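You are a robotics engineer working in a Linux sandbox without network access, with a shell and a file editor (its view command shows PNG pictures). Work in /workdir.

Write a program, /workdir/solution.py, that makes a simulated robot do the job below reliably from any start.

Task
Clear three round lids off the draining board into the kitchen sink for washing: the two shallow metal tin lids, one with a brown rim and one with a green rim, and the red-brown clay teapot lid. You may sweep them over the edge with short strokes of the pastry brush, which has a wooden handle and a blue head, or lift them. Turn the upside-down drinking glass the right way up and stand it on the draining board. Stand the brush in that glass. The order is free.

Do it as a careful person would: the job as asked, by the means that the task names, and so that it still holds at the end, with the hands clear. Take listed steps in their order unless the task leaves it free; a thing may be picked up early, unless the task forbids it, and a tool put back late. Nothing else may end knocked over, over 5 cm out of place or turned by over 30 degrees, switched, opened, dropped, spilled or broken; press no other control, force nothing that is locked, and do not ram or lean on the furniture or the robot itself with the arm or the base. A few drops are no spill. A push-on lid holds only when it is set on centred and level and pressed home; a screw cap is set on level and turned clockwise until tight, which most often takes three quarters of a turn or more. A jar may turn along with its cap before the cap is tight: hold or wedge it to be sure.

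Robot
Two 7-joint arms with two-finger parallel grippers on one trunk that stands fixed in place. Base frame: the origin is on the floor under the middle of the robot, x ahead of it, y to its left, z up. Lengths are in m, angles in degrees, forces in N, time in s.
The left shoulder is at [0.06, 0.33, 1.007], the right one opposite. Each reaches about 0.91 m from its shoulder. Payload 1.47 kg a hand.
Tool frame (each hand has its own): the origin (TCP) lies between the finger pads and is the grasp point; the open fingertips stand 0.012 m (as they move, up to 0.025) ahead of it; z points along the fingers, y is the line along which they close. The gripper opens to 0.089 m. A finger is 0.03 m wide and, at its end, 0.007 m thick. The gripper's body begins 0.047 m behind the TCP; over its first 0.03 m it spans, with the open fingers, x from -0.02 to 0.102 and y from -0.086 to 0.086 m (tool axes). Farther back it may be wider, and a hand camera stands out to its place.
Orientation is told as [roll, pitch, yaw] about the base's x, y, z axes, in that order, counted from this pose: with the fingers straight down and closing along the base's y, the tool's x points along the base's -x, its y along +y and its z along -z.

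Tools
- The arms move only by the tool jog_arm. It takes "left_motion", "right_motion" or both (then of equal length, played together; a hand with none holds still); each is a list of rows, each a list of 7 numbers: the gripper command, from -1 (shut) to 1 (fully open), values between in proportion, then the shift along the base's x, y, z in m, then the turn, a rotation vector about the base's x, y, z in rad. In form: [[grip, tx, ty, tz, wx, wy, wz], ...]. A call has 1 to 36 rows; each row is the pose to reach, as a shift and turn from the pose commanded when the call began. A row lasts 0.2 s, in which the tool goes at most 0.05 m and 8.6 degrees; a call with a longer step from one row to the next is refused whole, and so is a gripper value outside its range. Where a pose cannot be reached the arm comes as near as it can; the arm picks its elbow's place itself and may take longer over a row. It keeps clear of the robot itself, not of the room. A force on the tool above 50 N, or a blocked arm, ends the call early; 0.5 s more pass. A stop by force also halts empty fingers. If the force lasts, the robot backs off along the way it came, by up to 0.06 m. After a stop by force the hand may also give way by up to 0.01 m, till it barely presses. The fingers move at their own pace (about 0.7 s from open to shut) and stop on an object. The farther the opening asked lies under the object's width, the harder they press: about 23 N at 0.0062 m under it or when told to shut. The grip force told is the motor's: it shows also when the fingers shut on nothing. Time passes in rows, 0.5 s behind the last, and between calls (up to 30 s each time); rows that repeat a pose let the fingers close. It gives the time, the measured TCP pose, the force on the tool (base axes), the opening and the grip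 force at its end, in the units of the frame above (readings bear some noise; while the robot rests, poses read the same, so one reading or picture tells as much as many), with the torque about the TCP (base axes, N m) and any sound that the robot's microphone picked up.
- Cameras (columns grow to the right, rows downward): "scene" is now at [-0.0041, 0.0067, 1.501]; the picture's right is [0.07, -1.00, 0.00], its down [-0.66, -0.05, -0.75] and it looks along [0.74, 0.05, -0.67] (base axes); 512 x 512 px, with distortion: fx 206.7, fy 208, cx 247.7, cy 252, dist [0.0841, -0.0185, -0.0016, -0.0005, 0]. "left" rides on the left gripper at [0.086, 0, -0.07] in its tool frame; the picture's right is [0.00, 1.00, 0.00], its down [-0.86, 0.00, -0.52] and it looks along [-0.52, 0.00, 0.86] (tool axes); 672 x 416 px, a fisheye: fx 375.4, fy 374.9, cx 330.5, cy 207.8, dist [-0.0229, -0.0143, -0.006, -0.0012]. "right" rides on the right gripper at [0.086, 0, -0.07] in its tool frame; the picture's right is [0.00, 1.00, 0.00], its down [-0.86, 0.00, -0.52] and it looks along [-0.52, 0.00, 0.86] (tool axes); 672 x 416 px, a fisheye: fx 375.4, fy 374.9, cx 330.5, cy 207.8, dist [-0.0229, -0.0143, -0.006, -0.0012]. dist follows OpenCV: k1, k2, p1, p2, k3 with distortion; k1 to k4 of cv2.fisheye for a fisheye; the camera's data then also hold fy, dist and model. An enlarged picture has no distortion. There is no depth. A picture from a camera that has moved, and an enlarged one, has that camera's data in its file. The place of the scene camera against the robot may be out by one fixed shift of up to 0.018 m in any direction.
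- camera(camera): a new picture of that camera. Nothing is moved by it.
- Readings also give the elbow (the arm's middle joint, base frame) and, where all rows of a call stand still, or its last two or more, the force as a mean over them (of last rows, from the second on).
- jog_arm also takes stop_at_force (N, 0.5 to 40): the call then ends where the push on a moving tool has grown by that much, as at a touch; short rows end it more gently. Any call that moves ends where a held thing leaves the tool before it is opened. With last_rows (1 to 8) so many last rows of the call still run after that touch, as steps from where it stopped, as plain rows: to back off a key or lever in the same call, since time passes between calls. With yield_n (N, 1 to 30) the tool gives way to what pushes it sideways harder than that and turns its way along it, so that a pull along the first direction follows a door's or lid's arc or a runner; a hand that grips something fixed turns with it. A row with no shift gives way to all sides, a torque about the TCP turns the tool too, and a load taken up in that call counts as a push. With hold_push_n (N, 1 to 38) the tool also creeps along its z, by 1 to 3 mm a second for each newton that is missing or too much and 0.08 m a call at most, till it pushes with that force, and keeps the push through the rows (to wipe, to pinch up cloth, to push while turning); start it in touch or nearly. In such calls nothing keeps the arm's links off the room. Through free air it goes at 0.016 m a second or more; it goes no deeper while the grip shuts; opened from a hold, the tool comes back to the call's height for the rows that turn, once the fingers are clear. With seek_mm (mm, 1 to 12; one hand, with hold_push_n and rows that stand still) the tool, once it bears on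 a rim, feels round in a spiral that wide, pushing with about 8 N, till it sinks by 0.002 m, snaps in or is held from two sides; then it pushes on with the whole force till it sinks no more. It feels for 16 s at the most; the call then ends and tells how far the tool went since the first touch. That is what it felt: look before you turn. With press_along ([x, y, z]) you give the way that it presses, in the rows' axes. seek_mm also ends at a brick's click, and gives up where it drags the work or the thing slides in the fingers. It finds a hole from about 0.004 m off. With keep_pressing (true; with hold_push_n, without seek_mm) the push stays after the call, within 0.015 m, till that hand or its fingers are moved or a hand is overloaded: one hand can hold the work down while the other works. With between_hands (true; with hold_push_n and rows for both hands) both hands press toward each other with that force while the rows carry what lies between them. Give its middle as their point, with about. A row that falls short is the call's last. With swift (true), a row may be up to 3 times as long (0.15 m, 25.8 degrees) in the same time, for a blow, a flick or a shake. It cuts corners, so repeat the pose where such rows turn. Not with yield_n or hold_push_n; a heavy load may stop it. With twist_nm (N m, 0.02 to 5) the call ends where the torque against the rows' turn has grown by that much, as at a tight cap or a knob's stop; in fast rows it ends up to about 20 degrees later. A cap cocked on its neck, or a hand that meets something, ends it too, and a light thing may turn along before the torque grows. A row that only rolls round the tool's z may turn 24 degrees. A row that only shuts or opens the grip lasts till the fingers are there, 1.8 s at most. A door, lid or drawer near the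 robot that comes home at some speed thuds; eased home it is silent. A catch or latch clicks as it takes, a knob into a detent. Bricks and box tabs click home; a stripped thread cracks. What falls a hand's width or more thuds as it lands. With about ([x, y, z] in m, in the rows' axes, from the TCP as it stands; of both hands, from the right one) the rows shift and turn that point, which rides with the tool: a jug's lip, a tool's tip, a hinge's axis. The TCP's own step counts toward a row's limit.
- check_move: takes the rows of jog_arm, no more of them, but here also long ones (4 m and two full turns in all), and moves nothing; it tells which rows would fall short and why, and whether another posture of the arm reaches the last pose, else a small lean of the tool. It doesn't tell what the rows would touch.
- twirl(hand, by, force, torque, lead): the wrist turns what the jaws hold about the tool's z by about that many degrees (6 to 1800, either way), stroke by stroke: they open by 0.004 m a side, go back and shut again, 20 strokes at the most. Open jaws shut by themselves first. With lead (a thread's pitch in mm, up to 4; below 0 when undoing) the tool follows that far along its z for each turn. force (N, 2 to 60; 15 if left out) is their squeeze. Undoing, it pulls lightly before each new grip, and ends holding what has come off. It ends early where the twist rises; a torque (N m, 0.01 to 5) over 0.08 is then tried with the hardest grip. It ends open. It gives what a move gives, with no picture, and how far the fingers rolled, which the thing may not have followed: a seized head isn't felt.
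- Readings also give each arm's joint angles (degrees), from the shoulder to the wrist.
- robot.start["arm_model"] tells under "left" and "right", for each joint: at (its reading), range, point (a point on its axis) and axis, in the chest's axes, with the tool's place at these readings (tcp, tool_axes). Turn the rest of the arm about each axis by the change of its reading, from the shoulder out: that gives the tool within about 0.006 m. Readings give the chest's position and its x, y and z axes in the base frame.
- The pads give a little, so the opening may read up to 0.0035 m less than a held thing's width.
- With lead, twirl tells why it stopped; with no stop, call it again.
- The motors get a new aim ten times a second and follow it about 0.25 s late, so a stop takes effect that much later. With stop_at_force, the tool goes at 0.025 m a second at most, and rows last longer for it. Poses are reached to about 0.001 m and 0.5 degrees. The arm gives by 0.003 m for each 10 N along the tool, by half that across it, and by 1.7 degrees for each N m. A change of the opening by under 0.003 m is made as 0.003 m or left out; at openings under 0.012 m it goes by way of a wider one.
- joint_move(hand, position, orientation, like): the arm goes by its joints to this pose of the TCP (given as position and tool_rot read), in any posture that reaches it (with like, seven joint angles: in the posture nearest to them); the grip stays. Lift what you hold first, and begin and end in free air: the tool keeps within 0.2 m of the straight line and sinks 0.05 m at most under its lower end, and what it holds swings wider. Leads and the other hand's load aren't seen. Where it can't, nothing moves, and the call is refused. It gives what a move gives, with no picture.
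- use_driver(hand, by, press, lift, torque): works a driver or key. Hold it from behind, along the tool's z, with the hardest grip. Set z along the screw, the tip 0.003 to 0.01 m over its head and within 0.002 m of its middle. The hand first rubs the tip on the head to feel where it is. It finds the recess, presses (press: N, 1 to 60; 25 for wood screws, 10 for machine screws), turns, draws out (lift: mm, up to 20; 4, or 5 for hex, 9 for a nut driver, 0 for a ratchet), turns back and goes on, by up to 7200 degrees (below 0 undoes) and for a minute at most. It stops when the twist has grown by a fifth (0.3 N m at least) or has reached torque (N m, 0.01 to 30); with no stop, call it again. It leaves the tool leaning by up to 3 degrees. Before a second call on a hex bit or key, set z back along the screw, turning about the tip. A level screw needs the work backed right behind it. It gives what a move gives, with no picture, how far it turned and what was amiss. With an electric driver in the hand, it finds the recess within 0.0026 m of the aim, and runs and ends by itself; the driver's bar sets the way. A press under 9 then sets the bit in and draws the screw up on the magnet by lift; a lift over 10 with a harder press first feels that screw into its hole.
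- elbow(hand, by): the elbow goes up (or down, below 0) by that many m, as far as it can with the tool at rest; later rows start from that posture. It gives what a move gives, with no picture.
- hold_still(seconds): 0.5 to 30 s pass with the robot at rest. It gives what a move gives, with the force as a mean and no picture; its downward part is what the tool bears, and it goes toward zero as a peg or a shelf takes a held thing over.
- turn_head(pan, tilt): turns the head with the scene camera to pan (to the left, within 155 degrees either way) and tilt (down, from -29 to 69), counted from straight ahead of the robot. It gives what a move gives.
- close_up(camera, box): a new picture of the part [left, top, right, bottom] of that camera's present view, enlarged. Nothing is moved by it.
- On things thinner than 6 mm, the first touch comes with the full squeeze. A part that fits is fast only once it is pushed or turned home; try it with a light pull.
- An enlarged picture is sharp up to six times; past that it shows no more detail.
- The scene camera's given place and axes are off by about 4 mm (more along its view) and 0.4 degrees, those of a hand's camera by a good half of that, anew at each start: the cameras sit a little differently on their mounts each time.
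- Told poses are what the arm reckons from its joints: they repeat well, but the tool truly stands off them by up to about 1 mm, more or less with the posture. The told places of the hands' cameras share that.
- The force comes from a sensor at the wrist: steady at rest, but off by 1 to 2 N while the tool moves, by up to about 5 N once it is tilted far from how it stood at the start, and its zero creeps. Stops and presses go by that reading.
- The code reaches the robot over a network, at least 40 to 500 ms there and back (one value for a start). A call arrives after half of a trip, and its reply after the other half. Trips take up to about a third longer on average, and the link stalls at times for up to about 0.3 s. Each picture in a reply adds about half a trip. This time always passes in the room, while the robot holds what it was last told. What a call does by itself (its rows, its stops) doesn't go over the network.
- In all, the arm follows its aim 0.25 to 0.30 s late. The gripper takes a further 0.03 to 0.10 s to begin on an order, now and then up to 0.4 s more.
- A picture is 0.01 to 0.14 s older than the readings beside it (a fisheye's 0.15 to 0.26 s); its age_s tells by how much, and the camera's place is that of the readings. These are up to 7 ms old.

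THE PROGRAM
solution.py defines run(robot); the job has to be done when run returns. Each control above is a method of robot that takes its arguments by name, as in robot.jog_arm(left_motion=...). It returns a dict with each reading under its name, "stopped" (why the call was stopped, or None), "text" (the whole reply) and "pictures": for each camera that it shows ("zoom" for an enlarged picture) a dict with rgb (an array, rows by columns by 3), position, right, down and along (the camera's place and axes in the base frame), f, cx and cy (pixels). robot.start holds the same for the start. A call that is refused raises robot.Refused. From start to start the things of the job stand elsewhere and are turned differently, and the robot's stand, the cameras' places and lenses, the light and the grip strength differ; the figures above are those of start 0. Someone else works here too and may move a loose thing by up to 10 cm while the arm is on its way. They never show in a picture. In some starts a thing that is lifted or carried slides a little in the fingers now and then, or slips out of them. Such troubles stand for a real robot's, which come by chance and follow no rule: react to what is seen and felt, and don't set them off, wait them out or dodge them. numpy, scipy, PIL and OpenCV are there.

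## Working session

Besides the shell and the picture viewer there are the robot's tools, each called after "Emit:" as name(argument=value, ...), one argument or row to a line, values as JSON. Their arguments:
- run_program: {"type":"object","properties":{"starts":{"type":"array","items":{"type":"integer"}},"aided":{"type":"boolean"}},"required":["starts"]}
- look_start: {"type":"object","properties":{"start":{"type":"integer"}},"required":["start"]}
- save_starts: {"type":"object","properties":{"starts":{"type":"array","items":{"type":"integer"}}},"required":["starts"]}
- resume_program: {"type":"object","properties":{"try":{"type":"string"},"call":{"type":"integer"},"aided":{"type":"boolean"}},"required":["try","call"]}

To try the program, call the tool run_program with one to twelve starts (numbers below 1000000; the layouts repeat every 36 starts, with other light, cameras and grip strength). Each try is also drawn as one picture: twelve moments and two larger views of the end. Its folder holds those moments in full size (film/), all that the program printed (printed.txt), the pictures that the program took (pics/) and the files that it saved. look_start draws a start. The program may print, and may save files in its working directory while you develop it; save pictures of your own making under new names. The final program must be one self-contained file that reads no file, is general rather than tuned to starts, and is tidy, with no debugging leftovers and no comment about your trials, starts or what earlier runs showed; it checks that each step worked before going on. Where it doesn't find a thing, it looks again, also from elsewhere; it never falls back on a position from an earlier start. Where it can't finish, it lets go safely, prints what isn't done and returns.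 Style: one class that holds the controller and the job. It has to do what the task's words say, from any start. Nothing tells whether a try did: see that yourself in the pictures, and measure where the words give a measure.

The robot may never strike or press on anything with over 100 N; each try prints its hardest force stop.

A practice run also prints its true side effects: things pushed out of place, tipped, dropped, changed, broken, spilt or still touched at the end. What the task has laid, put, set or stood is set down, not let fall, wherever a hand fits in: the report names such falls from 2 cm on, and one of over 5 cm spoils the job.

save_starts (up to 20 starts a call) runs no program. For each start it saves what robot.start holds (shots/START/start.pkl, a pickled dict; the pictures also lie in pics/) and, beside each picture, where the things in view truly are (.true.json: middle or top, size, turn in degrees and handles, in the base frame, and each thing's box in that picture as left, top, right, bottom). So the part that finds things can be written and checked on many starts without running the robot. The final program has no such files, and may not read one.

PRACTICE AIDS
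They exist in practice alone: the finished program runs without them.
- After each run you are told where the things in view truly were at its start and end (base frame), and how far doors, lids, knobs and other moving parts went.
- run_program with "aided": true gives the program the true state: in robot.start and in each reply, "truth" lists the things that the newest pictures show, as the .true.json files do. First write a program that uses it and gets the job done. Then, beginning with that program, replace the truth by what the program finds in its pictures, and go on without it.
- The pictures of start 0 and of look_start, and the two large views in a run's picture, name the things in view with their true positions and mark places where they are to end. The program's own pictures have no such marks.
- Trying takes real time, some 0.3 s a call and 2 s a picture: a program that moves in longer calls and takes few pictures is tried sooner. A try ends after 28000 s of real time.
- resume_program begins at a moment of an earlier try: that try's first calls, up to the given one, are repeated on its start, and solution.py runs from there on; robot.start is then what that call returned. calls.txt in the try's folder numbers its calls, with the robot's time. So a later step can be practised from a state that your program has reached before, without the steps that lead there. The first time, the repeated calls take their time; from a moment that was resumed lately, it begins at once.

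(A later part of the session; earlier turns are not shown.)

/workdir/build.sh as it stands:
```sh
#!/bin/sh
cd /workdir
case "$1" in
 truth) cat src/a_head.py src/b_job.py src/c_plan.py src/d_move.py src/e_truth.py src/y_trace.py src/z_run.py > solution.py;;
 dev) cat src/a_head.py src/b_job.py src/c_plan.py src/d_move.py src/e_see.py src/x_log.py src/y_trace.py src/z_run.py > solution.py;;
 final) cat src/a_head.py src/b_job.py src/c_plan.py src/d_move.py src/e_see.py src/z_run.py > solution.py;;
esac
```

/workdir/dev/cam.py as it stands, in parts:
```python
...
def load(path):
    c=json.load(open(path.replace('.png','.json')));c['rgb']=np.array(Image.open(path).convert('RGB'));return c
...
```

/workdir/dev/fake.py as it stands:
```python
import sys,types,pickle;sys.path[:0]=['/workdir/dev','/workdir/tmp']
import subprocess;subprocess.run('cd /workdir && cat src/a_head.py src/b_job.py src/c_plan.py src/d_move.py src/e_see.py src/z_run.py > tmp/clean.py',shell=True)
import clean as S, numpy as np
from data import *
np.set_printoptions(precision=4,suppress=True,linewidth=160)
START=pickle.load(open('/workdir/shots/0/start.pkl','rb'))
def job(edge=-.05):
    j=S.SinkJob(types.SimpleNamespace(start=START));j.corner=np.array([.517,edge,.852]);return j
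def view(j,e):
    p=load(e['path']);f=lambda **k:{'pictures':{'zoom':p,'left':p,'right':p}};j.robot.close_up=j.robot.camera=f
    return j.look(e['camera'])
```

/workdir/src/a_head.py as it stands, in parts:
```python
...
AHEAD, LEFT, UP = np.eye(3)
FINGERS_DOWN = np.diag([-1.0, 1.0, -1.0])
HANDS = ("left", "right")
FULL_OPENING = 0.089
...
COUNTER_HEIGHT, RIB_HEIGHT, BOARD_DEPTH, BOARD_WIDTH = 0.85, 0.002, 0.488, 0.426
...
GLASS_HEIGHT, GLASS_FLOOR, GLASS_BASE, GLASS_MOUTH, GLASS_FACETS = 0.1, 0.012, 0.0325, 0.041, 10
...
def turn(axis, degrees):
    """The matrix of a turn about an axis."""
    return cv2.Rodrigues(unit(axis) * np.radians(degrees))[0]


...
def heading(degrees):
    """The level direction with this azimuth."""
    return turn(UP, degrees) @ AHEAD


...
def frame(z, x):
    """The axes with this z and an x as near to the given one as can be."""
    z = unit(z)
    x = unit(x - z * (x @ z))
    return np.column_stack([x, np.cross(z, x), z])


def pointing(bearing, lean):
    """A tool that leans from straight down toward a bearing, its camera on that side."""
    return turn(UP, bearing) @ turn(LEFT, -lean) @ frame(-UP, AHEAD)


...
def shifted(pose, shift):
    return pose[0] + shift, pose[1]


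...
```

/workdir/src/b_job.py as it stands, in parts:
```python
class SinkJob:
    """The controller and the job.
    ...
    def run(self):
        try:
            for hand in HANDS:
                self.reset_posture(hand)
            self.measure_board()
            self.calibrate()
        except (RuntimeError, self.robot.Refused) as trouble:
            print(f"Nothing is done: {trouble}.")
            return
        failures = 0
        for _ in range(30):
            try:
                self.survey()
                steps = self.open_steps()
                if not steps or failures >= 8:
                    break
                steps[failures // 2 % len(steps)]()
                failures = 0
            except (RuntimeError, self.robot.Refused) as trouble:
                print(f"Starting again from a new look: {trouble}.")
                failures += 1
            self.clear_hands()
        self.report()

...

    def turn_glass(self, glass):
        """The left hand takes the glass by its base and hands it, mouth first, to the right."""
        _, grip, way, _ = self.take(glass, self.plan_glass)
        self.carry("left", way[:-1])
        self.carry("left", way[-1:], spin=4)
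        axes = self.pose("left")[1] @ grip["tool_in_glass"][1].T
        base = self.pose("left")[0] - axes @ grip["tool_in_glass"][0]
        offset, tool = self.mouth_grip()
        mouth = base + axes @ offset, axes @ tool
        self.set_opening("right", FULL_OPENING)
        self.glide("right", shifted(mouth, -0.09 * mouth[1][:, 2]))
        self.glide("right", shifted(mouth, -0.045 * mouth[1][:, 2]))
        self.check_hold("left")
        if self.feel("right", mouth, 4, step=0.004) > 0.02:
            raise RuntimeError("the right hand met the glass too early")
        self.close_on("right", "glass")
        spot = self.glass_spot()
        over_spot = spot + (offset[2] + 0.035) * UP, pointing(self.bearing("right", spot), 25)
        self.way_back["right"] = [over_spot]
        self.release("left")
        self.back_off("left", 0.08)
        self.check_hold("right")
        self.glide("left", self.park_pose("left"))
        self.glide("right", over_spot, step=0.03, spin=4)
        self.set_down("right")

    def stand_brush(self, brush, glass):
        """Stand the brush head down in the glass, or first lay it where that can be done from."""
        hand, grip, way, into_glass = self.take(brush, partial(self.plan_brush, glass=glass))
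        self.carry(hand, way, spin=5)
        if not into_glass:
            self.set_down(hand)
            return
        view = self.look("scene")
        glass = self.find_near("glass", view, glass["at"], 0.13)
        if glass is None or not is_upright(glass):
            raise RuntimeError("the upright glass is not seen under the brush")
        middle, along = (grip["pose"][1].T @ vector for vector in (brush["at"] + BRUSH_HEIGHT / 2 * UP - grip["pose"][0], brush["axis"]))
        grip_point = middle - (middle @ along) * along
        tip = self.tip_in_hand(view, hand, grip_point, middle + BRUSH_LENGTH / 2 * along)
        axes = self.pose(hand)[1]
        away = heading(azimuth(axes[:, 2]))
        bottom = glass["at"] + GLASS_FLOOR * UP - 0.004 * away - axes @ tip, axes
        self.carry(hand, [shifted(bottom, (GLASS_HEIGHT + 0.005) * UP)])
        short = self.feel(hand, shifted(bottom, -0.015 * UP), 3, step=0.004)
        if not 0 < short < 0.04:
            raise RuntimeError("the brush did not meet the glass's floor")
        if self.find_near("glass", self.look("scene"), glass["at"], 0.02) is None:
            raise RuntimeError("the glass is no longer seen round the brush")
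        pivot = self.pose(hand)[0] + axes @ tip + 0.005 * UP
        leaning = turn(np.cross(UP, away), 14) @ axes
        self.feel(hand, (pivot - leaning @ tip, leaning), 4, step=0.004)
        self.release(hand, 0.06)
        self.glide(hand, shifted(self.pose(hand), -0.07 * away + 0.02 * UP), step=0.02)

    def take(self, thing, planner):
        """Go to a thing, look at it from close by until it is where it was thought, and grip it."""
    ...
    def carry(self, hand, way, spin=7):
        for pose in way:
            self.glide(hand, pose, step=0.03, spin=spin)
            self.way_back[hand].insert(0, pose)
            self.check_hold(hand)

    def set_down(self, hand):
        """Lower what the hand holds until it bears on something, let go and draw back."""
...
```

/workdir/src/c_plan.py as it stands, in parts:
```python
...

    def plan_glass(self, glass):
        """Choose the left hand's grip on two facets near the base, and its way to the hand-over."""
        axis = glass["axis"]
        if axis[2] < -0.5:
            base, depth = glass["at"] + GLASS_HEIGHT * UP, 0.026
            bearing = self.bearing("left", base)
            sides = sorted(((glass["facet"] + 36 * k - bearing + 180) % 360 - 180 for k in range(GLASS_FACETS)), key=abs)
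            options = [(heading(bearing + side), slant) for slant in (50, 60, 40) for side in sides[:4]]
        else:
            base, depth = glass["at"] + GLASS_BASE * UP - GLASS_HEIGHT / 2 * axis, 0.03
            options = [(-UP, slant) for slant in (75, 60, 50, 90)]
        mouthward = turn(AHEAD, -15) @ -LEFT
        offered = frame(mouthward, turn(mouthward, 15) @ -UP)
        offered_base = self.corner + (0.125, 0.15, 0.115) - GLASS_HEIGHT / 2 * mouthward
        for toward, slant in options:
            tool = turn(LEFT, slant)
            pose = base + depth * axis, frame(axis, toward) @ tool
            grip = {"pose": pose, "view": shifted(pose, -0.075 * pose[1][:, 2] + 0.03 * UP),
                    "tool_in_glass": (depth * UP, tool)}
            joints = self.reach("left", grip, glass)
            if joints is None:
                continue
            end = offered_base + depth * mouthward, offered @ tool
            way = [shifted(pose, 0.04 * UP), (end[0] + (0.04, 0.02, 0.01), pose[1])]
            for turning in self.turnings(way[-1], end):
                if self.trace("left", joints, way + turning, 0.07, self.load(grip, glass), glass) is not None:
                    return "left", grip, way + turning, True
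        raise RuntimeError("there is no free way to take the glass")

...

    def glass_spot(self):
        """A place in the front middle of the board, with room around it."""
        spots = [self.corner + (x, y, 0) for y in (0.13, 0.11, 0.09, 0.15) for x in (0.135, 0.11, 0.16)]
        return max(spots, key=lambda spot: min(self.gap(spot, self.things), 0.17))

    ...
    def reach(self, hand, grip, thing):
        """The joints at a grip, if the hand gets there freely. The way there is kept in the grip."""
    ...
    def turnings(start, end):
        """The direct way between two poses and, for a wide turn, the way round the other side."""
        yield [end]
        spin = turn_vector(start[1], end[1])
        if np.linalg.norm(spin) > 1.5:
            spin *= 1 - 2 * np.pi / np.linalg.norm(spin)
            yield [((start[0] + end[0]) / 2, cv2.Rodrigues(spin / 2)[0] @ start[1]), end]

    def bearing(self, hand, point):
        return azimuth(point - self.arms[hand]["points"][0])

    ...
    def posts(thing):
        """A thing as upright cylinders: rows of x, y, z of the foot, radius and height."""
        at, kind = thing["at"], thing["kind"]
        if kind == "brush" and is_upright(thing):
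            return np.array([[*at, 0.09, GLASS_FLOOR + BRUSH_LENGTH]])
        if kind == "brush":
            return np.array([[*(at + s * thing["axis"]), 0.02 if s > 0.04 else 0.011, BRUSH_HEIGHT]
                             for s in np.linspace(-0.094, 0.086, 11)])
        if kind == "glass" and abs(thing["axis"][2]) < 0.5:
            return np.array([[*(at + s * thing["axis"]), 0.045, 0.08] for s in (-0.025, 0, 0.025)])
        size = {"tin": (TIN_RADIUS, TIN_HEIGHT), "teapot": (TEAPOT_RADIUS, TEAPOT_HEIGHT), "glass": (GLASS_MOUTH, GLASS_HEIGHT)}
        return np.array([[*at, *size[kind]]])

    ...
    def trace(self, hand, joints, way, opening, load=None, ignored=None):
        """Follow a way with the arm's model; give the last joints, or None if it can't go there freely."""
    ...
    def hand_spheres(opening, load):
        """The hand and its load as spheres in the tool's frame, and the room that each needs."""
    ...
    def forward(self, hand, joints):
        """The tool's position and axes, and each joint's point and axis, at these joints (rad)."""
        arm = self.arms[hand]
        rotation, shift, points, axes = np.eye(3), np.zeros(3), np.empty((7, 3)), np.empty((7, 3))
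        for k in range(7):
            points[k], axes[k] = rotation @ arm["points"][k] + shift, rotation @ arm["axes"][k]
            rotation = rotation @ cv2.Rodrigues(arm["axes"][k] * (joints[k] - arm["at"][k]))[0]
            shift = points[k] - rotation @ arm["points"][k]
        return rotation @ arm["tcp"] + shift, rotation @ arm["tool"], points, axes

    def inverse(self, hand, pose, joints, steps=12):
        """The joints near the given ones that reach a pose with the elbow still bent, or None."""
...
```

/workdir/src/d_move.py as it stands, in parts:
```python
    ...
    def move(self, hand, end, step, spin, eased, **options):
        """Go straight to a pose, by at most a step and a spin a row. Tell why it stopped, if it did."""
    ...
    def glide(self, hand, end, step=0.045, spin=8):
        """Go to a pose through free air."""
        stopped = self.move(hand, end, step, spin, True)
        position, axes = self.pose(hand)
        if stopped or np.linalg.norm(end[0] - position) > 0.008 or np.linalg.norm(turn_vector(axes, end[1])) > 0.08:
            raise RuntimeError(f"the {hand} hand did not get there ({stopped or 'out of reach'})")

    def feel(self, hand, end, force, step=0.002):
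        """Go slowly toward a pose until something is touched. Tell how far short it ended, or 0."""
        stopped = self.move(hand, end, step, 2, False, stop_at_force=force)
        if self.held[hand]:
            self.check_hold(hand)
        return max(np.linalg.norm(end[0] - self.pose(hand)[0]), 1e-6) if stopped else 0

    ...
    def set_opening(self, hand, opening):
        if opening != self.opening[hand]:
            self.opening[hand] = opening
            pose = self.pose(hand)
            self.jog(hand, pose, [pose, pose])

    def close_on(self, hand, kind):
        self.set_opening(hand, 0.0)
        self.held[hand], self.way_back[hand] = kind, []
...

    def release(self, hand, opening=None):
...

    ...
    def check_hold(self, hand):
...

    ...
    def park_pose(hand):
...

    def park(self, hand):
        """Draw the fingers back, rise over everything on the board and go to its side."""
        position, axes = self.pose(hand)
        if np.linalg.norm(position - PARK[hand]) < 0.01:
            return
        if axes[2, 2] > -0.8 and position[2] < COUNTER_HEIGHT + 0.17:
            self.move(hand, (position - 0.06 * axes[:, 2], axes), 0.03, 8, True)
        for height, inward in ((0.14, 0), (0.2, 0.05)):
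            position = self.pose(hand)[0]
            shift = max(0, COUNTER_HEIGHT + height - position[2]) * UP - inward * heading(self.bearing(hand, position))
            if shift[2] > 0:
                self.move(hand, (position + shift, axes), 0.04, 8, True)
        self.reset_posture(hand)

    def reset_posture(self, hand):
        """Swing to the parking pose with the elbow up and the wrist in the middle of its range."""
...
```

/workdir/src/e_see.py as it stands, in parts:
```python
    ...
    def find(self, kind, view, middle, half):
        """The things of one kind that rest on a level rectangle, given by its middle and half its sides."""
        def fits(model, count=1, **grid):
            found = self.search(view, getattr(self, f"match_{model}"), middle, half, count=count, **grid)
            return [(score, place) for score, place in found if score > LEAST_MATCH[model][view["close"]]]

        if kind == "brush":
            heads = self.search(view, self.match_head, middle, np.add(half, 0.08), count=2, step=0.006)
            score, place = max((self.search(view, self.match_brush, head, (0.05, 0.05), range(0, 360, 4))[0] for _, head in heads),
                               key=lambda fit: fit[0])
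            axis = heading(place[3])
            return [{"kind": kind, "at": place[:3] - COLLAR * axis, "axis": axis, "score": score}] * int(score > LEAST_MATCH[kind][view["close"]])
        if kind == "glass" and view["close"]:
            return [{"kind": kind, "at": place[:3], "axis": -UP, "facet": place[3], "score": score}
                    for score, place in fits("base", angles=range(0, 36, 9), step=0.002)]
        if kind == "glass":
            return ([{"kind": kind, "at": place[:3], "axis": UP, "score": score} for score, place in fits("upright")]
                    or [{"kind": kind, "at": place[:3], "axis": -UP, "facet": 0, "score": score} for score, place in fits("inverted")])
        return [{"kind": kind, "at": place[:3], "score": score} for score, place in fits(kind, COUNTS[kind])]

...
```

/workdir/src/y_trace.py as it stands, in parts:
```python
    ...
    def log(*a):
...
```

View /workdir/tmp/m.png

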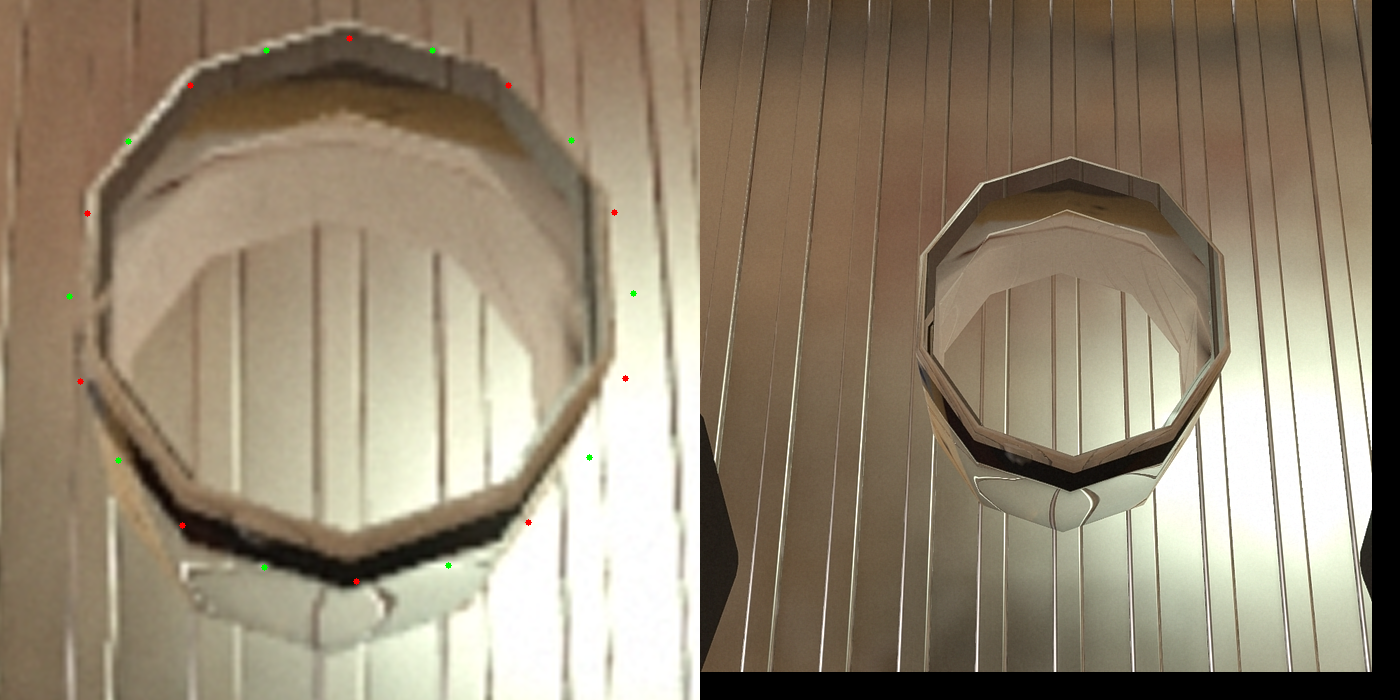

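```bash
cd /workdir && cat > dev/hand_over.py <<'E'
import sys;sys.path.insert(0,'/workdir/dev')
from fake import *
import itertools
from clean import *
j=job(0); print(np.degrees(j.arms['left']['limits']).round())
def parked(j):
    for h in HANDS:
        q=j.inverse(h,j.park_pose(h),np.radians([-20,-20,0,110,0,80,-20]),steps=40)
        j.readings[h+'_joint angles']=np.degrees(q);p,a=j.park_pose(h)
        j.readings[h+'_position']=p;j.readings[h+'_tool_rot']=Rotation.from_matrix(a@FINGERS_DOWN).as_euler('xyz',degrees=True)
def test(j,glass,side,phi,A,pos,slant=50):
    axis=-UP;base=glass['at']+.1*UP;depth=.026;tool=turn(LEFT,slant)
    pose=base+depth*axis,frame(axis,heading(side))@tool
    grip={'pose':pose,'view':shifted(pose,-.075*pose[1][:,2]+.03*UP)}
    q=j.reach('left',grip,glass)
    if q is None: return 'reach'
    offered=turn(UP,A)@turn(LEFT,phi); ob=j.corner+pos
    end=ob+depth*offered[:,2],offered@tool
    way=[shifted(pose,.04*UP),(end[0]*(1,1,0)+(.04,.02,1.0),pose[1])]
    for turning in j.turnings(way[-1],end):
        ql=j.trace('left',q,way+turning+[shifted(end,-.07*end[1][:,2]*(1,1,0))],.07,j.load(grip,glass),glass)
        if ql is not None: break
    else: return 'left'
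    mouth=ob+.084*offered[:,2],offered@pointing(180,25)
    g={'pose':mouth,'view':shifted(mouth,-.09*mouth[1][:,2])}
    qr=j.reach('right',g,glass)
    if qr is None: return 'right'
    spot=j.corner+(.135,.13,0)
    if j.trace('right',qr,[(spot+.119*UP,pointing(j.bearing('right',spot),25))],.08) is None: return 'down'
    return np.degrees(ql).round(),np.degrees(qr).round(),len(turning)
if __name__=='__main__':
  for phi,A,x,z in itertools.product((10,20,30),(-50,-70,-90),(.09,.125),(.12,.15,.18)):
    out=[]
    for edge in (-.1,0):
        j=job(edge);parked(j)
        glass={'kind':'glass','at':np.array([.83,edge+.255,.852]),'axis':-UP};j.things=[glass]
        for side in (-18,18): out.append(test(j,glass,side,phi,A,(x,.15,z)))
    print(phi,A,x,z,[o if isinstance(o,str) else 'ok%d'%o[2] for o in out],*([] if isinstance(out[2],str) else out[2][:2]))
E
time python3 dev/hand_over.py
```

```text
[[-169. -110. -169.    3. -169.  -89. -169.]
 [ 169.  112.  169.  175.  169.  172.  169.]]
10 -50 0.09 0.12 ['left', 'left', 'left', 'left']
10 -50 0.09 0.15 ['right', 'left', 'right', 'right']
10 -50 0.09 0.18 ['right', 'left', 'right', 'right']
10 -50 0.125 0.12 ['left', 'left', 'left', 'left']
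10 -50 0.125 0.15 ['left', 'left', 'left', 'left']
10 -50 0.125 0.18 ['right', 'left', 'right', 'right']
10 -70 0.09 0.12 ['left', 'left', 'left', 'left']
10 -70 0.09 0.15 ['left', 'left', 'left', 'left']
10 -70 0.09 0.18 ['right', 'right', 'right', 'right']
10 -70 0.125 0.12 ['left', 'left', 'left', 'left']
10 -70 0.125 0.15 ['left', 'left', 'left', 'left']
10 -70 0.125 0.18 ['right', 'right', 'right', 'right']
10 -90 0.09 0.12 ['left', 'left', 'left', 'left']
10 -90 0.09 0.15 ['left', 'left', 'left', 'left']
10 -90 0.09 0.18 ['ok1', 'ok1', 'right', 'right']
10 -90 0.125 0.12 ['left', 'left', 'left', 'left']
10 -90 0.125 0.15 ['left', 'left', 'left', 'left']
10 -90 0.125 0.18 ['right', 'left', 'right', 'right']
20 -50 0.09 0.12 ['right', 'left', 'right', 'right']
20 -50 0.09 0.15 ['right', 'left', 'right', 'right']
20 -50 0.09 0.18 ['right', 'left', 'right', 'right']
20 -50 0.125 0.12 ['right', 'left', 'right', 'right']
20 -50 0.125 0.15 ['right', 'left', 'right', 'right']
20 -50 0.125 0.18 ['right', 'left', 'right', 'right']
20 -70 0.09 0.12 ['left', 'left', 'left', 'left']
20 -70 0.09 0.15 ['right', 'right', 'right', 'right']
20 -70 0.09 0.18 ['right', 'right', 'right', 'right']
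20 -70 0.125 0.12 ['left', 'left', 'left', 'left']
20 -70 0.125 0.15 ['right', 'right', 'right', 'right']
20 -70 0.125 0.18 ['right', 'right', 'right', 'right']
20 -90 0.09 0.12 ['left', 'left', 'left', 'left']
20 -90 0.09 0.15 ['ok1', 'ok1', 'ok1', 'ok1'] [-18.  39.   5. 100.  91. 112.  44.] [ 18.  30.  16.  73.  35.  58. -73.]
20 -90 0.09 0.18 ['ok1', 'ok1', 'ok1', 'ok1'] [-17.  36.   3. 100.  93. 113.  47.] [ 18.  30.  17.  68.  34.  62. -70.]
20 -90 0.125 0.12 ['left', 'left', 'left', 'left']
20 -90 0.125 0.15 ['ok1', 'left', 'left', 'left']
20 -90 0.125 0.18 ['ok1', 'ok1', 'ok1', 'ok1'] [-19.  42.   8.  91.  92. 109.  51.] [ 19.  40.  17.  53.  30.  67. -67.]
30 -50 0.09 0.12 ['right', 'left', 'right', 'right']
30 -50 0.09 0.15 ['right', 'left', 'right', 'right']
30 -50 0.09 0.18 ['right', 'left', 'right', 'right']
30 -50 0.125 0.12 ['right', 'left', 'right', 'right']
30 -50 0.125 0.15 ['right', 'right', 'right', 'right']
30 -50 0.125 0.18 ['right', 'right', 'right', 'right']
30 -70 0.09 0.12 ['ok1', 'ok1', 'right', 'right']
30 -70 0.09 0.15 ['right', 'right', 'right', 'right']
30 -70 0.09 0.18 ['right', 'right', 'right', 'right']
30 -70 0.125 0.12 ['right', 'right', 'right', 'right']
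30 -70 0.125 0.15 ['right', 'right', 'right', 'right']
30 -70 0.125 0.18 ['right', 'right', 'right', 'right']
30 -90 0.09 0.12 ['ok1', 'ok1', 'ok1', 'ok1'] [-13.  38.  -2.  99.  87. 108.  43.] [ 19.  28.  11.  85.  56.  53. -92.]
30 -90 0.09 0.15 ['ok1', 'ok1', 'ok1', 'ok1'] [-12.  35.  -3. 100.  88. 109.  46.] [ 18.  26.  11.  82.  54.  56. -88.]
30 -90 0.09 0.18 ['ok1', 'ok1', 'ok1', 'ok1'] [-11.  32.  -5. 100.  90. 109.  49.] [ 18.  26.  11.  79.  52.  58. -85.]
30 -90 0.125 0.12 ['ok1', 'left', 'ok1', 'left'] [-16.  44.   3.  90.  86. 105.  47.] [ 17.  35.  12.  74.  52.  56. -89.]
30 -90 0.125 0.15 ['ok1', 'ok1', 'ok1', 'ok1'] [-15.  40.   2.  91.  88. 106.  50.] [ 17.  34.  12.  71.  50.  58. -86.]
30 -90 0.125 0.18 ['ok1', 'ok1', 'ok1', 'ok1'] [-14.  37.   1.  91.  89. 107.  53.] [ 17.  34.  12.  67.  49.  61. -82.]
real	0m10.461s
user	0m10.009s
sys	0m0.106s
```

```bash
cd /workdir && cat > dev/hand_over2.py <<'E'
from hand_over import *
from collections import Counter
from multiprocessing import Pool
def one(a):
    phi,A,x,y,z=a;out=[]
    for edge in (-.1,0,.02):
        j=job(edge);parked(j)
        for d in ((0,0),(-.08,0),(0,-.08),(0,.08)):
            glass={'kind':'glass','at':np.array([.83+d[0],edge+.255+d[1],.852]),'axis':-UP};j.things=[glass]
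            b=round(j.bearing('left',glass['at']))
            for side in (-18,18): out.append(test(j,glass,b+side,phi,A,(x,y,z)))
    return a,dict(Counter(o if isinstance(o,str) else 'ok' for o in out))
with Pool() as p:
    for a,c in p.map(one,list(itertools.product((15,20),(-90,-100),(.08,.11),(.09,.13),(.16,.18)))): print(a,c)
E
nproc; cd dev && time python3 hand_over2.py
```

```text
2
[[-169. -110. -169.    3. -169.  -89. -169.]
 [ 169.  112.  169.  175.  169.  172.  169.]]
(15, -90, 0.08, 0.09, 0.16) {'ok': 24}
(15, -90, 0.08, 0.09, 0.18) {'ok': 24}
(15, -90, 0.08, 0.13, 0.16) {'ok': 24}
(15, -90, 0.08, 0.13, 0.18) {'ok': 24}
(15, -90, 0.11, 0.09, 0.16) {'ok': 23, 'left': 1}
(15, -90, 0.11, 0.09, 0.18) {'ok': 24}
(15, -90, 0.11, 0.13, 0.16) {'ok': 23, 'left': 1}
(15, -90, 0.11, 0.13, 0.18) {'ok': 16, 'right': 8}
(15, -100, 0.08, 0.09, 0.16) {'ok': 22, 'left': 2}
(15, -100, 0.08, 0.09, 0.18) {'ok': 24}
(15, -100, 0.08, 0.13, 0.16) {'ok': 21, 'left': 3}
(15, -100, 0.08, 0.13, 0.18) {'ok': 24}
(15, -100, 0.11, 0.09, 0.16) {'ok': 21, 'left': 3}
(15, -100, 0.11, 0.09, 0.18) {'ok': 23, 'left': 1}
(15, -100, 0.11, 0.13, 0.16) {'ok': 4, 'left': 20}
(15, -100, 0.11, 0.13, 0.18) {'ok': 23, 'left': 1}
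(20, -90, 0.08, 0.09, 0.16) {'ok': 24}
(20, -90, 0.08, 0.09, 0.18) {'ok': 24}
(20, -90, 0.08, 0.13, 0.16) {'ok': 24}
(20, -90, 0.08, 0.13, 0.18) {'ok': 24}
(20, -90, 0.11, 0.09, 0.16) {'ok': 24}
(20, -90, 0.11, 0.09, 0.18) {'ok': 24}
(20, -90, 0.11, 0.13, 0.16) {'ok': 23, 'left': 1}
(20, -90, 0.11, 0.13, 0.18) {'ok': 24}
(20, -100, 0.08, 0.09, 0.16) {'ok': 24}
(20, -100, 0.08, 0.09, 0.18) {'ok': 24}
(20, -100, 0.08, 0.13, 0.16) {'ok': 23, 'left': 1}
(20, -100, 0.08, 0.13, 0.18) {'ok': 24}
(20, -100, 0.11, 0.09, 0.16) {'ok': 23, 'left': 1}
(20, -100, 0.11, 0.09, 0.18) {'ok': 24}
(20, -100, 0.11, 0.13, 0.16) {'ok': 21, 'left': 3}
(20, -100, 0.11, 0.13, 0.18) {'ok': 24}
real	0m20.660s
user	0m38.948s
sys	0m0.169s
```

```bash
cd /workdir && python3 - <<'E'
def sub(path, a, b):
    s = open(path).read(); assert s.count(a) == 1, (path, a, s.count(a)); open(path, "w").write(s.replace(a, b))
def between(path, a, b, new):
    s = open(path).read(); i = s.index(a); k = s.index(b, i); open(path, "w").write(s[:i] + new + s[k:])
between("src/c_plan.py", "    def plan_glass", "    def glass_spot", '''    def plan_glass(self, glass):
        """Choose the left hand's grip across the glass near its base, and its way to the hand-over.

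        The glass is handed over nearly upright, as its weight would turn it in a grip at its mouth.
        """
        base, depth = glass["at"] + GLASS_HEIGHT * UP, 0.026
        bearing = self.bearing("left", base)
        sides = [(glass["narrow"] + 90 + 360 / GLASS_FACETS * k - bearing + 180) % 360 - 180 for k in range(GLASS_FACETS)]
        offered = turn(UP, -90) @ turn(LEFT, 15)
        for slant, side in itertools.product((50, 60, 40), sorted(sides, key=abs)[:4]):
            tool = turn(LEFT, slant)
            pose = base - depth * UP, frame(-UP, heading(bearing + side)) @ tool
            grip = {"pose": pose, "view": shifted(pose, -0.075 * pose[1][:, 2] + 0.03 * UP), "in_glass": (depth * UP, tool)}
            joints = self.reach("left", grip, glass)
            if joints is None:
                continue
            end = self.corner + (0.1, 0.1, 0.17) + depth * offered[:, 2], offered @ tool
            way = [shifted(pose, 0.04 * UP), (end[0] + (0.05, 0.04, -0.05), pose[1])]
            for turning in self.turnings(way[-1], end):
                if self.trace("left", joints, way + turning, 0.07, self.load(grip, glass), glass) is not None:
                    return "left", grip, way + turning, True
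        raise RuntimeError("there is no free way to take the glass")

''')
between("src/b_job.py", "    def turn_glass", "    def stand_brush", '''    def turn_glass(self, glass):
        """The left hand takes the glass by its base and turns it over. The right sets it down by its mouth."""
        _, grip, way, _ = self.take(glass, self.plan_glass)
        self.carry("left", way, spin=5)
        position, tool = self.pose("left")
        axes = tool @ grip["in_glass"][1].T
        height = GLASS_HEIGHT - 0.016
        mouth = position + axes @ (height * UP - grip["in_glass"][0]), axes @ pointing(180, 25)
        self.set_opening("right", FULL_OPENING)
        self.glide("right", shifted(mouth, -0.07 * mouth[1][:, 2]))
        self.glide("right", shifted(mouth, -0.045 * mouth[1][:, 2]))
        self.check_hold("left")
        if self.feel("right", mouth, 4, step=0.004) > 0.015:
            raise RuntimeError("the right hand met the glass too early")
        self.close_on("right", "glass")
        spot = self.glass_spot()
        over_spot = spot + (height + 0.035) * UP, pointing(self.bearing("right", spot), 25)
        self.way_back["right"] = [over_spot]
        self.release("left")
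        self.glide("left", shifted(self.pose("left"), 0.12 * LEFT + 0.01 * UP), step=0.02)
        self.check_hold("right")
        self.glide("left", self.park_pose("left"))
        self.glide("right", over_spot, step=0.03, spin=4)
        self.set_down("right")

''')
sub("src/e_see.py", '"facet": place[3]', '"narrow": place[3]')
sub("src/e_see.py", '"facet": 0', '"narrow": 0')
sub("src/c_plan.py", '''        if kind == "glass" and abs(thing["axis"][2]) < 0.5:
            return np.array([[*(at + s * thing["axis"]), 0.045, 0.08] for s in (-0.025, 0, 0.025)])
''', '')
between("src/d_move.py", "        if axes[2, 2] > -0.8", "        self.reset_posture(hand)\n\n    def reset", '''        if -0.8 < axes[2, 2] < 0 and position[2] < COUNTER_HEIGHT + 0.17:
            self.move(hand, (position - 0.06 * axes[:, 2], axes), 0.03, 8, True)
        spheres = self.hand_spheres(self.opening[hand], None)[0]
        hang = max(spheres[:, 3] - spheres[:, :3] @ axes[2])
        for height, inward in ((0.115, 0), (0.175, 0.05)):
            position = self.pose(hand)[0]
            rise = COUNTER_HEIGHT + height + hang - position[2]
            if rise > 0:
                self.move(hand, (position + rise * UP - inward * heading(self.bearing(hand, position)), axes), 0.04, 8, True)
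''')
sub("src/y_trace.py", '''        return r
    SinkJob.jog''', '''        names = {"glass": "glass", "brush": "brush", "teapot": "teapot lid", "tin": "tin lid"}
        if self.held[hand]:
            p, a = self.pose(hand)
            for t in s.get("truth", []):
                if names[self.held[hand]] in t["name"] and np.linalg.norm(t["centre"] - p) < 0.12:
                    log("        held", t["name"], "in tool", (a.T @ (t["centre"] - p)).round(3), "tilt", t.get("tilt"), "grip", s[hand + "_grip_force"])
        return r
    SinkJob.jog''')
E
./build.sh dev && cat > dev/offglass.py <<'E'
from hand_over import *
for edge in (-.1,0):
    j=job(edge);parked(j)
    for n in (0,18):
        glass={'kind':'glass','at':np.array([.83,edge+.255,.852]),'axis':-UP,'narrow':n};j.things=[glass]
        _,grip,way,_=j.plan_glass(glass)
        q=j.trace('left',j.joints('left'),grip['approach']+[grip['pose']]+way,.07,None,glass)
        axes=way[-1][1]@grip['in_glass'][1].T
        mouth=way[-1][0]+axes@(.084*UP-grip['in_glass'][0]),axes@pointing(180,25)
        spot=j.corner+(.135,.13,0)
        j.things=[{'kind':'glass','at':mouth[0]-.084*UP+(0,.015,0),'axis':UP}]
        back=j.trace('left',q,[shifted(way[-1],.12*LEFT+.01*UP)],.089,None,j.things[0])
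        print(edge,n,len(way),np.degrees(q).round(),j.trace('left',back,[j.park_pose('left')],.089) is not None,
          j.trace('right',j.joints('right'),[shifted(mouth,-.07*mouth[1][:,2])],.089) is not None,
          j.trace('right',j.joints('right'),[shifted(mouth,-.07*mouth[1][:,2]),mouth,(spot+.119*UP,pointing(j.bearing('right',spot),25))],.089,None,j.things[0]) is not None)
E
cd dev && python3 offglass.py
```

```text
[[-169. -110. -169.    3. -169.  -89. -169.]
 [ 169.  112.  169.  175.  169.  172.  169.]]
-0.1 0 3 [-12.  44.  28.  97. 101.  89.  39.] True True True
-0.1 18 3 [-31.  58.  58.  97.  82.  70.  38.] True True True
0 0 3 [ -8.  39.   9. 101. 102. 105.  43.] True True True
0 18 3 [-14.  40.  17. 101.  98. 102.  42.] True True True
```

Emit:
run_program(
  starts=[41,42,43,45,47],
  aided=true,
)

```text
start 41: the program ran to its end; ended at 507 s after 199 calls; force stops 0; side effects: none; picture: runs/015_start41/film.png
truly, at the start (base frame, m): coffee bean tin lid middle [0.588, 0.049, 0.858], turned -161.0 degrees; kitchen sink middle [0.775, -0.27, 0.746], turned -90.0 degrees; ground coffee tin lid middle [0.623, 0.223, 0.858], turned 47.0 degrees; teapot lid middle [0.759, 0.059, 0.867], turned -13.0 degrees; drinking glass middle [0.83, 0.255, 0.902], turned -90.0 degrees; draining board top [0.66, 0.13, 0.852], turned -90.0 degrees; pastry brush middle [0.605, 0.331, 0.857], turned 6.0 degrees
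truly, at the end (base frame, m): coffee bean tin lid middle [0.721, -0.389, 0.689], turned 152.0 degrees; kitchen sink middle [0.775, -0.27, 0.746], turned -90.0 degrees; ground coffee tin lid middle [0.623, 0.223, 0.858], turned 47.0 degrees; teapot lid middle [0.707, 0.117, 0.867], turned -7.0 degrees; drinking glass middle [0.625, 0.087, 0.902], turned -72.0 degrees; draining board top [0.66, 0.13, 0.852], turned -90.0 degrees; pastry brush middle [0.605, 0.331, 0.857], turned 6.0 degrees; microwave door middle [0.631, -0.822, 1.046], turned to 0.0 degrees (shut 0.0, open 95.0); gas stove knob middle [0.59, 0.512, 0.736], turned to 0.0 degrees (shut 0.0, open 150.0)
truly, parts that move: gas stove knob turns from 0 (shut) to 150 (open) degrees: 0 at the start, 0 to 0 on the way, 0 at the end; microwave door turns from 0 (shut) to 95 (open) degrees: 0 at the start, 0 to 0 on the way, 0 at the end; sink unit cutlery drawer slides from 0 (shut) to 389 (open) mm: 0 at the start, 0 to 0 on the way, 0 at the end; sink unit cupboard left door turns from 0 (shut) to 100 (open) degrees: 0 at the start, 0 to 0 on the way, 0 at the end; cold water tap turns from 0 (shut) to 120 (open) degrees: 0 at the start, 0 to 0 on the way, 0 at the end; hot water tap turns from 0 (shut) to 120 (open) degrees: 0 at the start, 0 to 0 on the way, 0 at the end; sink unit cupboard right door turns from 0 (shut) to 100 (open) degrees: 0 at the start, 0 to 0 on the way, 0 at the end; gas cock turns from 0 (shut) to 90 (open) degrees: 0 at the start, 0 to 0 on the way, 0 at the end
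Starting again from a new look: the left hand did not get there (stopped in row 3 (left hand): the held thing left the tool; the commanded pose is now the measured one).
Starting again from a new look: the teapot lid is not seen from close by.
Starting again from a new look: the tin lid does not stay in one place.
Starting again from a new look: the tin lid does not stay in one place.
Starting again from a new look: there is no free way to take the teapot lid.
Starting again from a new look: there is no free way to take the teapot lid.
Starting again from a new look: there is no free way to take the tin lid.
Starting again from a new look: there is no free way to take the tin lid.
Starting again from a new look: there is no free way to take the teapot lid.
Starting again from a new look: there is no free way to take the teapot lid.
Starting again from a new look: there is no free way to take the tin lid.
Starting again from a new look: there is no free way to take the tin lid.
Not done: a tin lid is still on the board; a teapot lid is still on the board.

start 42: the program ran to its end; ended at 367 s after 181 calls; force stops 0; side effects: none; picture: runs/015_start42/film.png
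truly, at the start (base frame, m): coffee bean tin lid middle [0.564, -0.007, 0.858], turned -77.0 degrees; kitchen sink middle [0.775, -0.32, 0.746], turned -90.0 degrees; ground coffee tin lid middle [0.56, 0.153, 0.858], turned -109.0 degrees; teapot lid middle [0.683, 0.012, 0.867], turned 30.0 degrees; drinking glass middle [0.83, 0.205, 0.902], turned -90.0 degrees; draining board top [0.66, 0.08, 0.852], turned -90.0 degrees; pastry brush middle [0.661, 0.199, 0.858], turned 81.0 degrees
truly, at the end (base frame, m): coffee bean tin lid middle [0.726, -0.44, 0.689], turned -122.0 degrees; kitchen sink middle [0.775, -0.32, 0.746], turned -90.0 degrees; ground coffee tin lid middle [0.726, -0.208, 0.689], turned -147.0 degrees; teapot lid middle [0.722, -0.324, 0.698], turned -6.0 degrees; drinking glass middle [0.678, 0.037, 0.902], turned -78.0 degrees; draining board top [0.66, 0.08, 0.852], turned -90.0 degrees; pastry brush middle [0.661, 0.199, 0.858], turned 81.0 degrees; gas stove knob middle [0.59, 0.462, 0.736], turned to 0.0 degrees (shut 0.0, open 150.0); kettle lid middle [0.658, 0.769, 0.905], turned to -0.0 degrees (shut 0.0, open 82.0); frying pan middle [0.71, 0.545, 0.843], turned 170.0 degrees
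truly, parts that move: gas stove knob turns from 0 (shut) to 150 (open) degrees: 0 at the start, 0 to 0 on the way, 0 at the end; kettle lid turns from 0 (shut) to 82 (open) degrees: -0 at the start, -0 to -0 on the way, -0 at the end; sink unit cutlery drawer slides from 0 (shut) to 389 (open) mm: 0 at the start, 0 to 0 on the way, 0 at the end; sink unit cupboard left door turns from 0 (shut) to 100 (open) degrees: 0 at the start, 0 to 0 on the way, 0 at the end; cold water tap turns from 0 (shut) to 120 (open) degrees: 0 at the start, 0 to 0 on the way, 0 at the end; microwave door turns from 0 (shut) to 95 (open) degrees: 0 at the start, 0 to 0 on the way, 0 at the end; hot water tap turns from 0 (shut) to 120 (open) degrees: 0 at the start, 0 to 0 on the way, 0 at the end; sink unit cupboard right door turns from 0 (shut) to 100 (open) degrees: 0 at the start, 0 to 0 on the way, 0 at the end
Starting again from a new look: the right hand missed the teapot lid.
Starting again from a new look: the tin lid is not seen from close by.
Starting again from a new look: the tin lid is not seen from close by.
Starting again from a new look: the brush is not seen from close by.
Starting again from a new look: the brush is not seen from close by.
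Starting again from a new look: the brush is not seen from close by.
Starting again from a new look: the brush is not seen from close by.
Starting again from a new look: the brush is not seen from close by.
Starting again from a new look: the brush is not seen from close by.
Starting again from a new look: the brush is not seen from close by.
Starting again from a new look: the brush is not seen from close by.
Not done: the brush is not in the glass.

start 43: the program ran to its end; ended at 271 s after 140 calls; force stops 0; side effects: none; picture: runs/015_start43/film.png
truly, at the start (base frame, m): coffee bean tin lid middle [0.616, 0.043, 0.858], turned -74.0 degrees; kitchen sink middle [0.775, -0.27, 0.746], turned -90.0 degrees; ground coffee tin lid middle [0.703, 0.239, 0.858], turned 31.0 degrees; teapot lid middle [0.584, 0.188, 0.867], turned -170.0 degrees; drinking glass middle [0.83, 0.255, 0.902], turned -90.0 degrees; draining board top [0.66, 0.13, 0.852], turned -90.0 degrees; pastry brush middle [0.605, 0.362, 0.858], turned 171.0 degrees
truly, at the end (base frame, m): coffee bean tin lid middle [0.723, -0.388, 0.689], turned -118.0 degrees; kitchen sink middle [0.775, -0.27, 0.746], turned -90.0 degrees; ground coffee tin lid middle [0.723, -0.159, 0.689], turned -19.0 degrees; teapot lid middle [0.72, -0.273, 0.698], turned 150.0 degrees; drinking glass middle [0.653, 0.128, 0.902], turned -69.0 degrees; draining board top [0.66, 0.13, 0.852], turned -90.0 degrees; pastry brush middle [0.668, 0.099, 0.956], turned 118.0 degrees; microwave door middle [0.631, -0.822, 1.046], turned to 0.0 degrees (shut 0.0, open 95.0); gas stove knob middle [0.59, 0.512, 0.736], turned to 0.0 degrees (shut 0.0, open 150.0)
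truly, parts that move: gas stove knob turns from 0 (shut) to 150 (open) degrees: 0 at the start, 0 to 0 on the way, 0 at the end; microwave door turns from 0 (shut) to 95 (open) degrees: 0 at the start, 0 to 0 on the way, 0 at the end; sink unit cutlery drawer slides from 0 (shut) to 389 (open) mm: 0 at the start, 0 to 0 on the way, 0 at the end; cold water tap turns from 0 (shut) to 120 (open) degrees: 0 at the start, 0 to 0 on the way, 0 at the end; hot water tap turns from 0 (shut) to 120 (open) degrees: 0 at the start, 0 to 0 on the way, 0 at the end; sink unit cupboard right door turns from 0 (shut) to 100 (open) degrees: 0 at the start, 0 to 0 on the way, 0 at the end; sink unit cupboard left door turns from 0 (shut) to 100 (open) degrees: 0 at the start, 0 to 0 on the way, 0 at the end; gas cock turns from 0 (shut) to 90 (open) degrees: 0 at the start, 0 to 0 on the way, 0 at the end
Starting again from a new look: the left hand missed the brush.
Done: the lids are in the sink and the brush stands in the upright glass.

start 45: the program ran to its end; ended at 431 s after 193 calls; force stops 0; side effects: none; picture: runs/015_start45/film.png
truly, at the start (base frame, m): coffee bean tin lid middle [0.565, 0.005, 0.858], turned -176.0 degrees; kitchen sink middle [0.775, -0.32, 0.746], turned -90.0 degrees; ground coffee tin lid middle [0.667, 0.171, 0.858], turned 159.0 degrees; teapot lid middle [0.755, -0.003, 0.867], turned -41.0 degrees; drinking glass middle [0.83, 0.205, 0.902], turned -90.0 degrees; draining board top [0.66, 0.08, 0.852], turned -90.0 degrees; pastry brush middle [0.638, 0.291, 0.858], turned -1.0 degrees
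truly, at the end (base frame, m): coffee bean tin lid middle [0.721, -0.435, 0.689], turned 135.0 degrees; kitchen sink middle [0.775, -0.32, 0.746], turned -90.0 degrees; ground coffee tin lid middle [0.717, -0.21, 0.689], turned 168.0 degrees; teapot lid middle [0.72, -0.321, 0.698], turned -20.0 degrees; drinking glass middle [0.622, 0.04, 0.902], turned -76.0 degrees; draining board top [0.66, 0.08, 0.852], turned -90.0 degrees; pastry brush middle [0.636, 0.01, 0.956], turned 115.0 degrees; gas stove knob middle [0.59, 0.462, 0.736], turned to 0.0 degrees (shut 0.0, open 150.0); kettle lid middle [0.658, 0.769, 0.905], turned to -0.0 degrees (shut 0.0, open 82.0); frying pan middle [0.71, 0.545, 0.843], turned 170.0 degrees
truly, parts that move: gas stove knob turns from 0 (shut) to 150 (open) degrees: 0 at the start, 0 to 0 on the way, 0 at the end; kettle lid turns from 0 (shut) to 82 (open) degrees: -0 at the start, -0 to -0 on the way, -0 at the end; sink unit cutlery drawer slides from 0 (shut) to 389 (open) mm: 0 at the start, 0 to 0 on the way, 0 at the end; sink unit cupboard left door turns from 0 (shut) to 100 (open) degrees: 0 at the start, 0 to 0 on the way, 0 at the end; cold water tap turns from 0 (shut) to 120 (open) degrees: 0 at the start, 0 to 0 on the way, 0 at the end; microwave door turns from 0 (shut) to 95 (open) degrees: 0 at the start, 0 to 0 on the way, 0 at the end; hot water tap turns from 0 (shut) to 120 (open) degrees: 0 at the start, 0 to 0 on the way, 0 at the end; sink unit cupboard right door turns from 0 (shut) to 100 (open) degrees: 0 at the start, 0 to 0 on the way, 0 at the end
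Starting again from a new look: the tin lid does not stay in one place.
Starting again from a new look: the tin lid does not stay in one place.
Done: the lids are in the sink and the brush stands in the upright glass.

start 47: the program ran to its end; ended at 338 s after 157 calls; force stops 0; side effects: none; picture: runs/015_start47/film.png
truly, at the start (base frame, m): coffee bean tin lid middle [0.574, -0.009, 0.858], turned 28.0 degrees; kitchen sink middle [0.775, -0.32, 0.746], turned -90.0 degrees; ground coffee tin lid middle [0.554, 0.177, 0.858], turned 176.0 degrees; teapot lid middle [0.7, -0.01, 0.867], turned 1.0 degrees; drinking glass middle [0.83, 0.205, 0.902], turned -90.0 degrees; draining board top [0.66, 0.08, 0.852], turned -90.0 degrees; pastry brush middle [0.693, 0.195, 0.858], turned 127.0 degrees
truly, at the end (base frame, m): coffee bean tin lid middle [0.727, -0.438, 0.689], turned -13.0 degrees; kitchen sink middle [0.775, -0.32, 0.746], turned -90.0 degrees; ground coffee tin lid middle [0.725, -0.206, 0.689], turned 99.0 degrees; teapot lid middle [0.727, -0.322, 0.698], turned 14.0 degrees; drinking glass middle [0.652, 0.038, 0.902], turned -79.0 degrees; draining board top [0.66, 0.08, 0.852], turned -90.0 degrees; pastry brush middle [0.667, 0.009, 0.956], turned 117.0 degrees; gas stove knob middle [0.59, 0.462, 0.736], turned to 0.0 degrees (shut 0.0, open 150.0); kettle lid middle [0.658, 0.769, 0.905], turned to -0.0 degrees (shut 0.0, open 82.0); frying pan middle [0.71, 0.545, 0.843], turned 170.0 degrees
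truly, parts that move: gas stove knob turns from 0 (shut) to 150 (open) degrees: 0 at the start, 0 to 0 on the way, 0 at the end; kettle lid turns from 0 (shut) to 82 (open) degrees: -0 at the start, -0 to -0 on the way, -0 at the end; sink unit cutlery drawer slides from 0 (shut) to 389 (open) mm: 0 at the start, 0 to 0 on the way, 0 at the end; sink unit cupboard left door turns from 0 (shut) to 100 (open) degrees: 0 at the start, 0 to 0 on the way, 0 at the end; cold water tap turns from 0 (shut) to 120 (open) degrees: 0 at the start, 0 to 0 on the way, 0 at the end; microwave door turns from 0 (shut) to 95 (open) degrees: 0 at the start, 0 to 0 on the way, 0 at the end; hot water tap turns from 0 (shut) to 120 (open) degrees: 0 at the start, 0 to 0 on the way, 0 at the end; sink unit cupboard right door turns from 0 (shut) to 100 (open) degrees: 0 at the start, 0 to 0 on the way, 0 at the end
Starting again from a new look: the right hand missed the teapot lid.
Starting again from a new look: the tin lid is not seen from close by.
Starting again from a new look: the tin lid is not seen from close by.
Done: the lids are in the sink and the brush stands in the upright glass.
```

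```bash
cd /workdir && for s in 41 42 43 45 47; do echo == $s $(ls runs/015_start$s/pics/*.png | wc -l); grep "held drinking" runs/015_start$s/trace.txt | sed -n '1p;4p;5p;$p' | cut -c22-; grep -E "^ +[0-9.]+ [lr] n" runs/015_start$s/trace.txt | grep -o " [lr] n.*w0.0[67][0-9]* " | awk '{print $1,$NF}' | uniq | tr '\n' ' '; echo; done
```

```text
== 41 54
 glass in tool [-0.017  0.001  0.018] tilt 180 grip 27.8
 glass in tool [-0.016  0.     0.017] tilt 15 grip 28.1
 glass in tool [-0.016  0.001  0.016] tilt 15 grip 0.0
 glass in tool [-0.016  0.002  0.03 ] tilt 0 grip 0.0
l w0.07 r w0.078 r w0.0776 
== 42 44
 glass in tool [-0.015 -0.     0.018] tilt 179 grip 27.7
 glass in tool [-0.016  0.     0.018] tilt 15 grip 28.1
 glass in tool [-0.016  0.     0.018] tilt 15 grip 0.0
 glass in tool [-0.017 -0.     0.03 ] tilt 0 grip 0.0
l w0.07 r w0.0777 
== 43 28
 glass in tool [-0.017  0.     0.016] tilt 180 grip 21.0
 glass in tool [-0.019 -0.     0.016] tilt 15 grip 20.7
 glass in tool [-0.016  0.001  0.015] tilt 14 grip 0.1
 glass in tool [-0.016  0.     0.031] tilt 0 grip 0.1
l w0.07 r w0.0781 r w0.0783 
== 45 39
 glass in tool [-0.016  0.     0.02 ] tilt 179 grip 27.7
 glass in tool [-0.015 -0.     0.019] tilt 15 grip 27.4
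 glass in tool [-0.013 -0.002  0.019] tilt 15 grip 0.1
 glass in tool [-0.02  -0.001  0.028] tilt 0 grip 0.0
l w0.0696 r w0.078 
== 47 35
 glass in tool [-0.017  0.     0.018] tilt 180 grip 28.0
 glass in tool [-0.016  0.     0.018] tilt 15 grip 28.2
 glass in tool [-0.015 -0.     0.017] tilt 15 grip 0.1
 glass in tool [-0.017 -0.001  0.027] tilt 0 grip 0.1
l w0.07 r w0.0788 l w0.0603 
```

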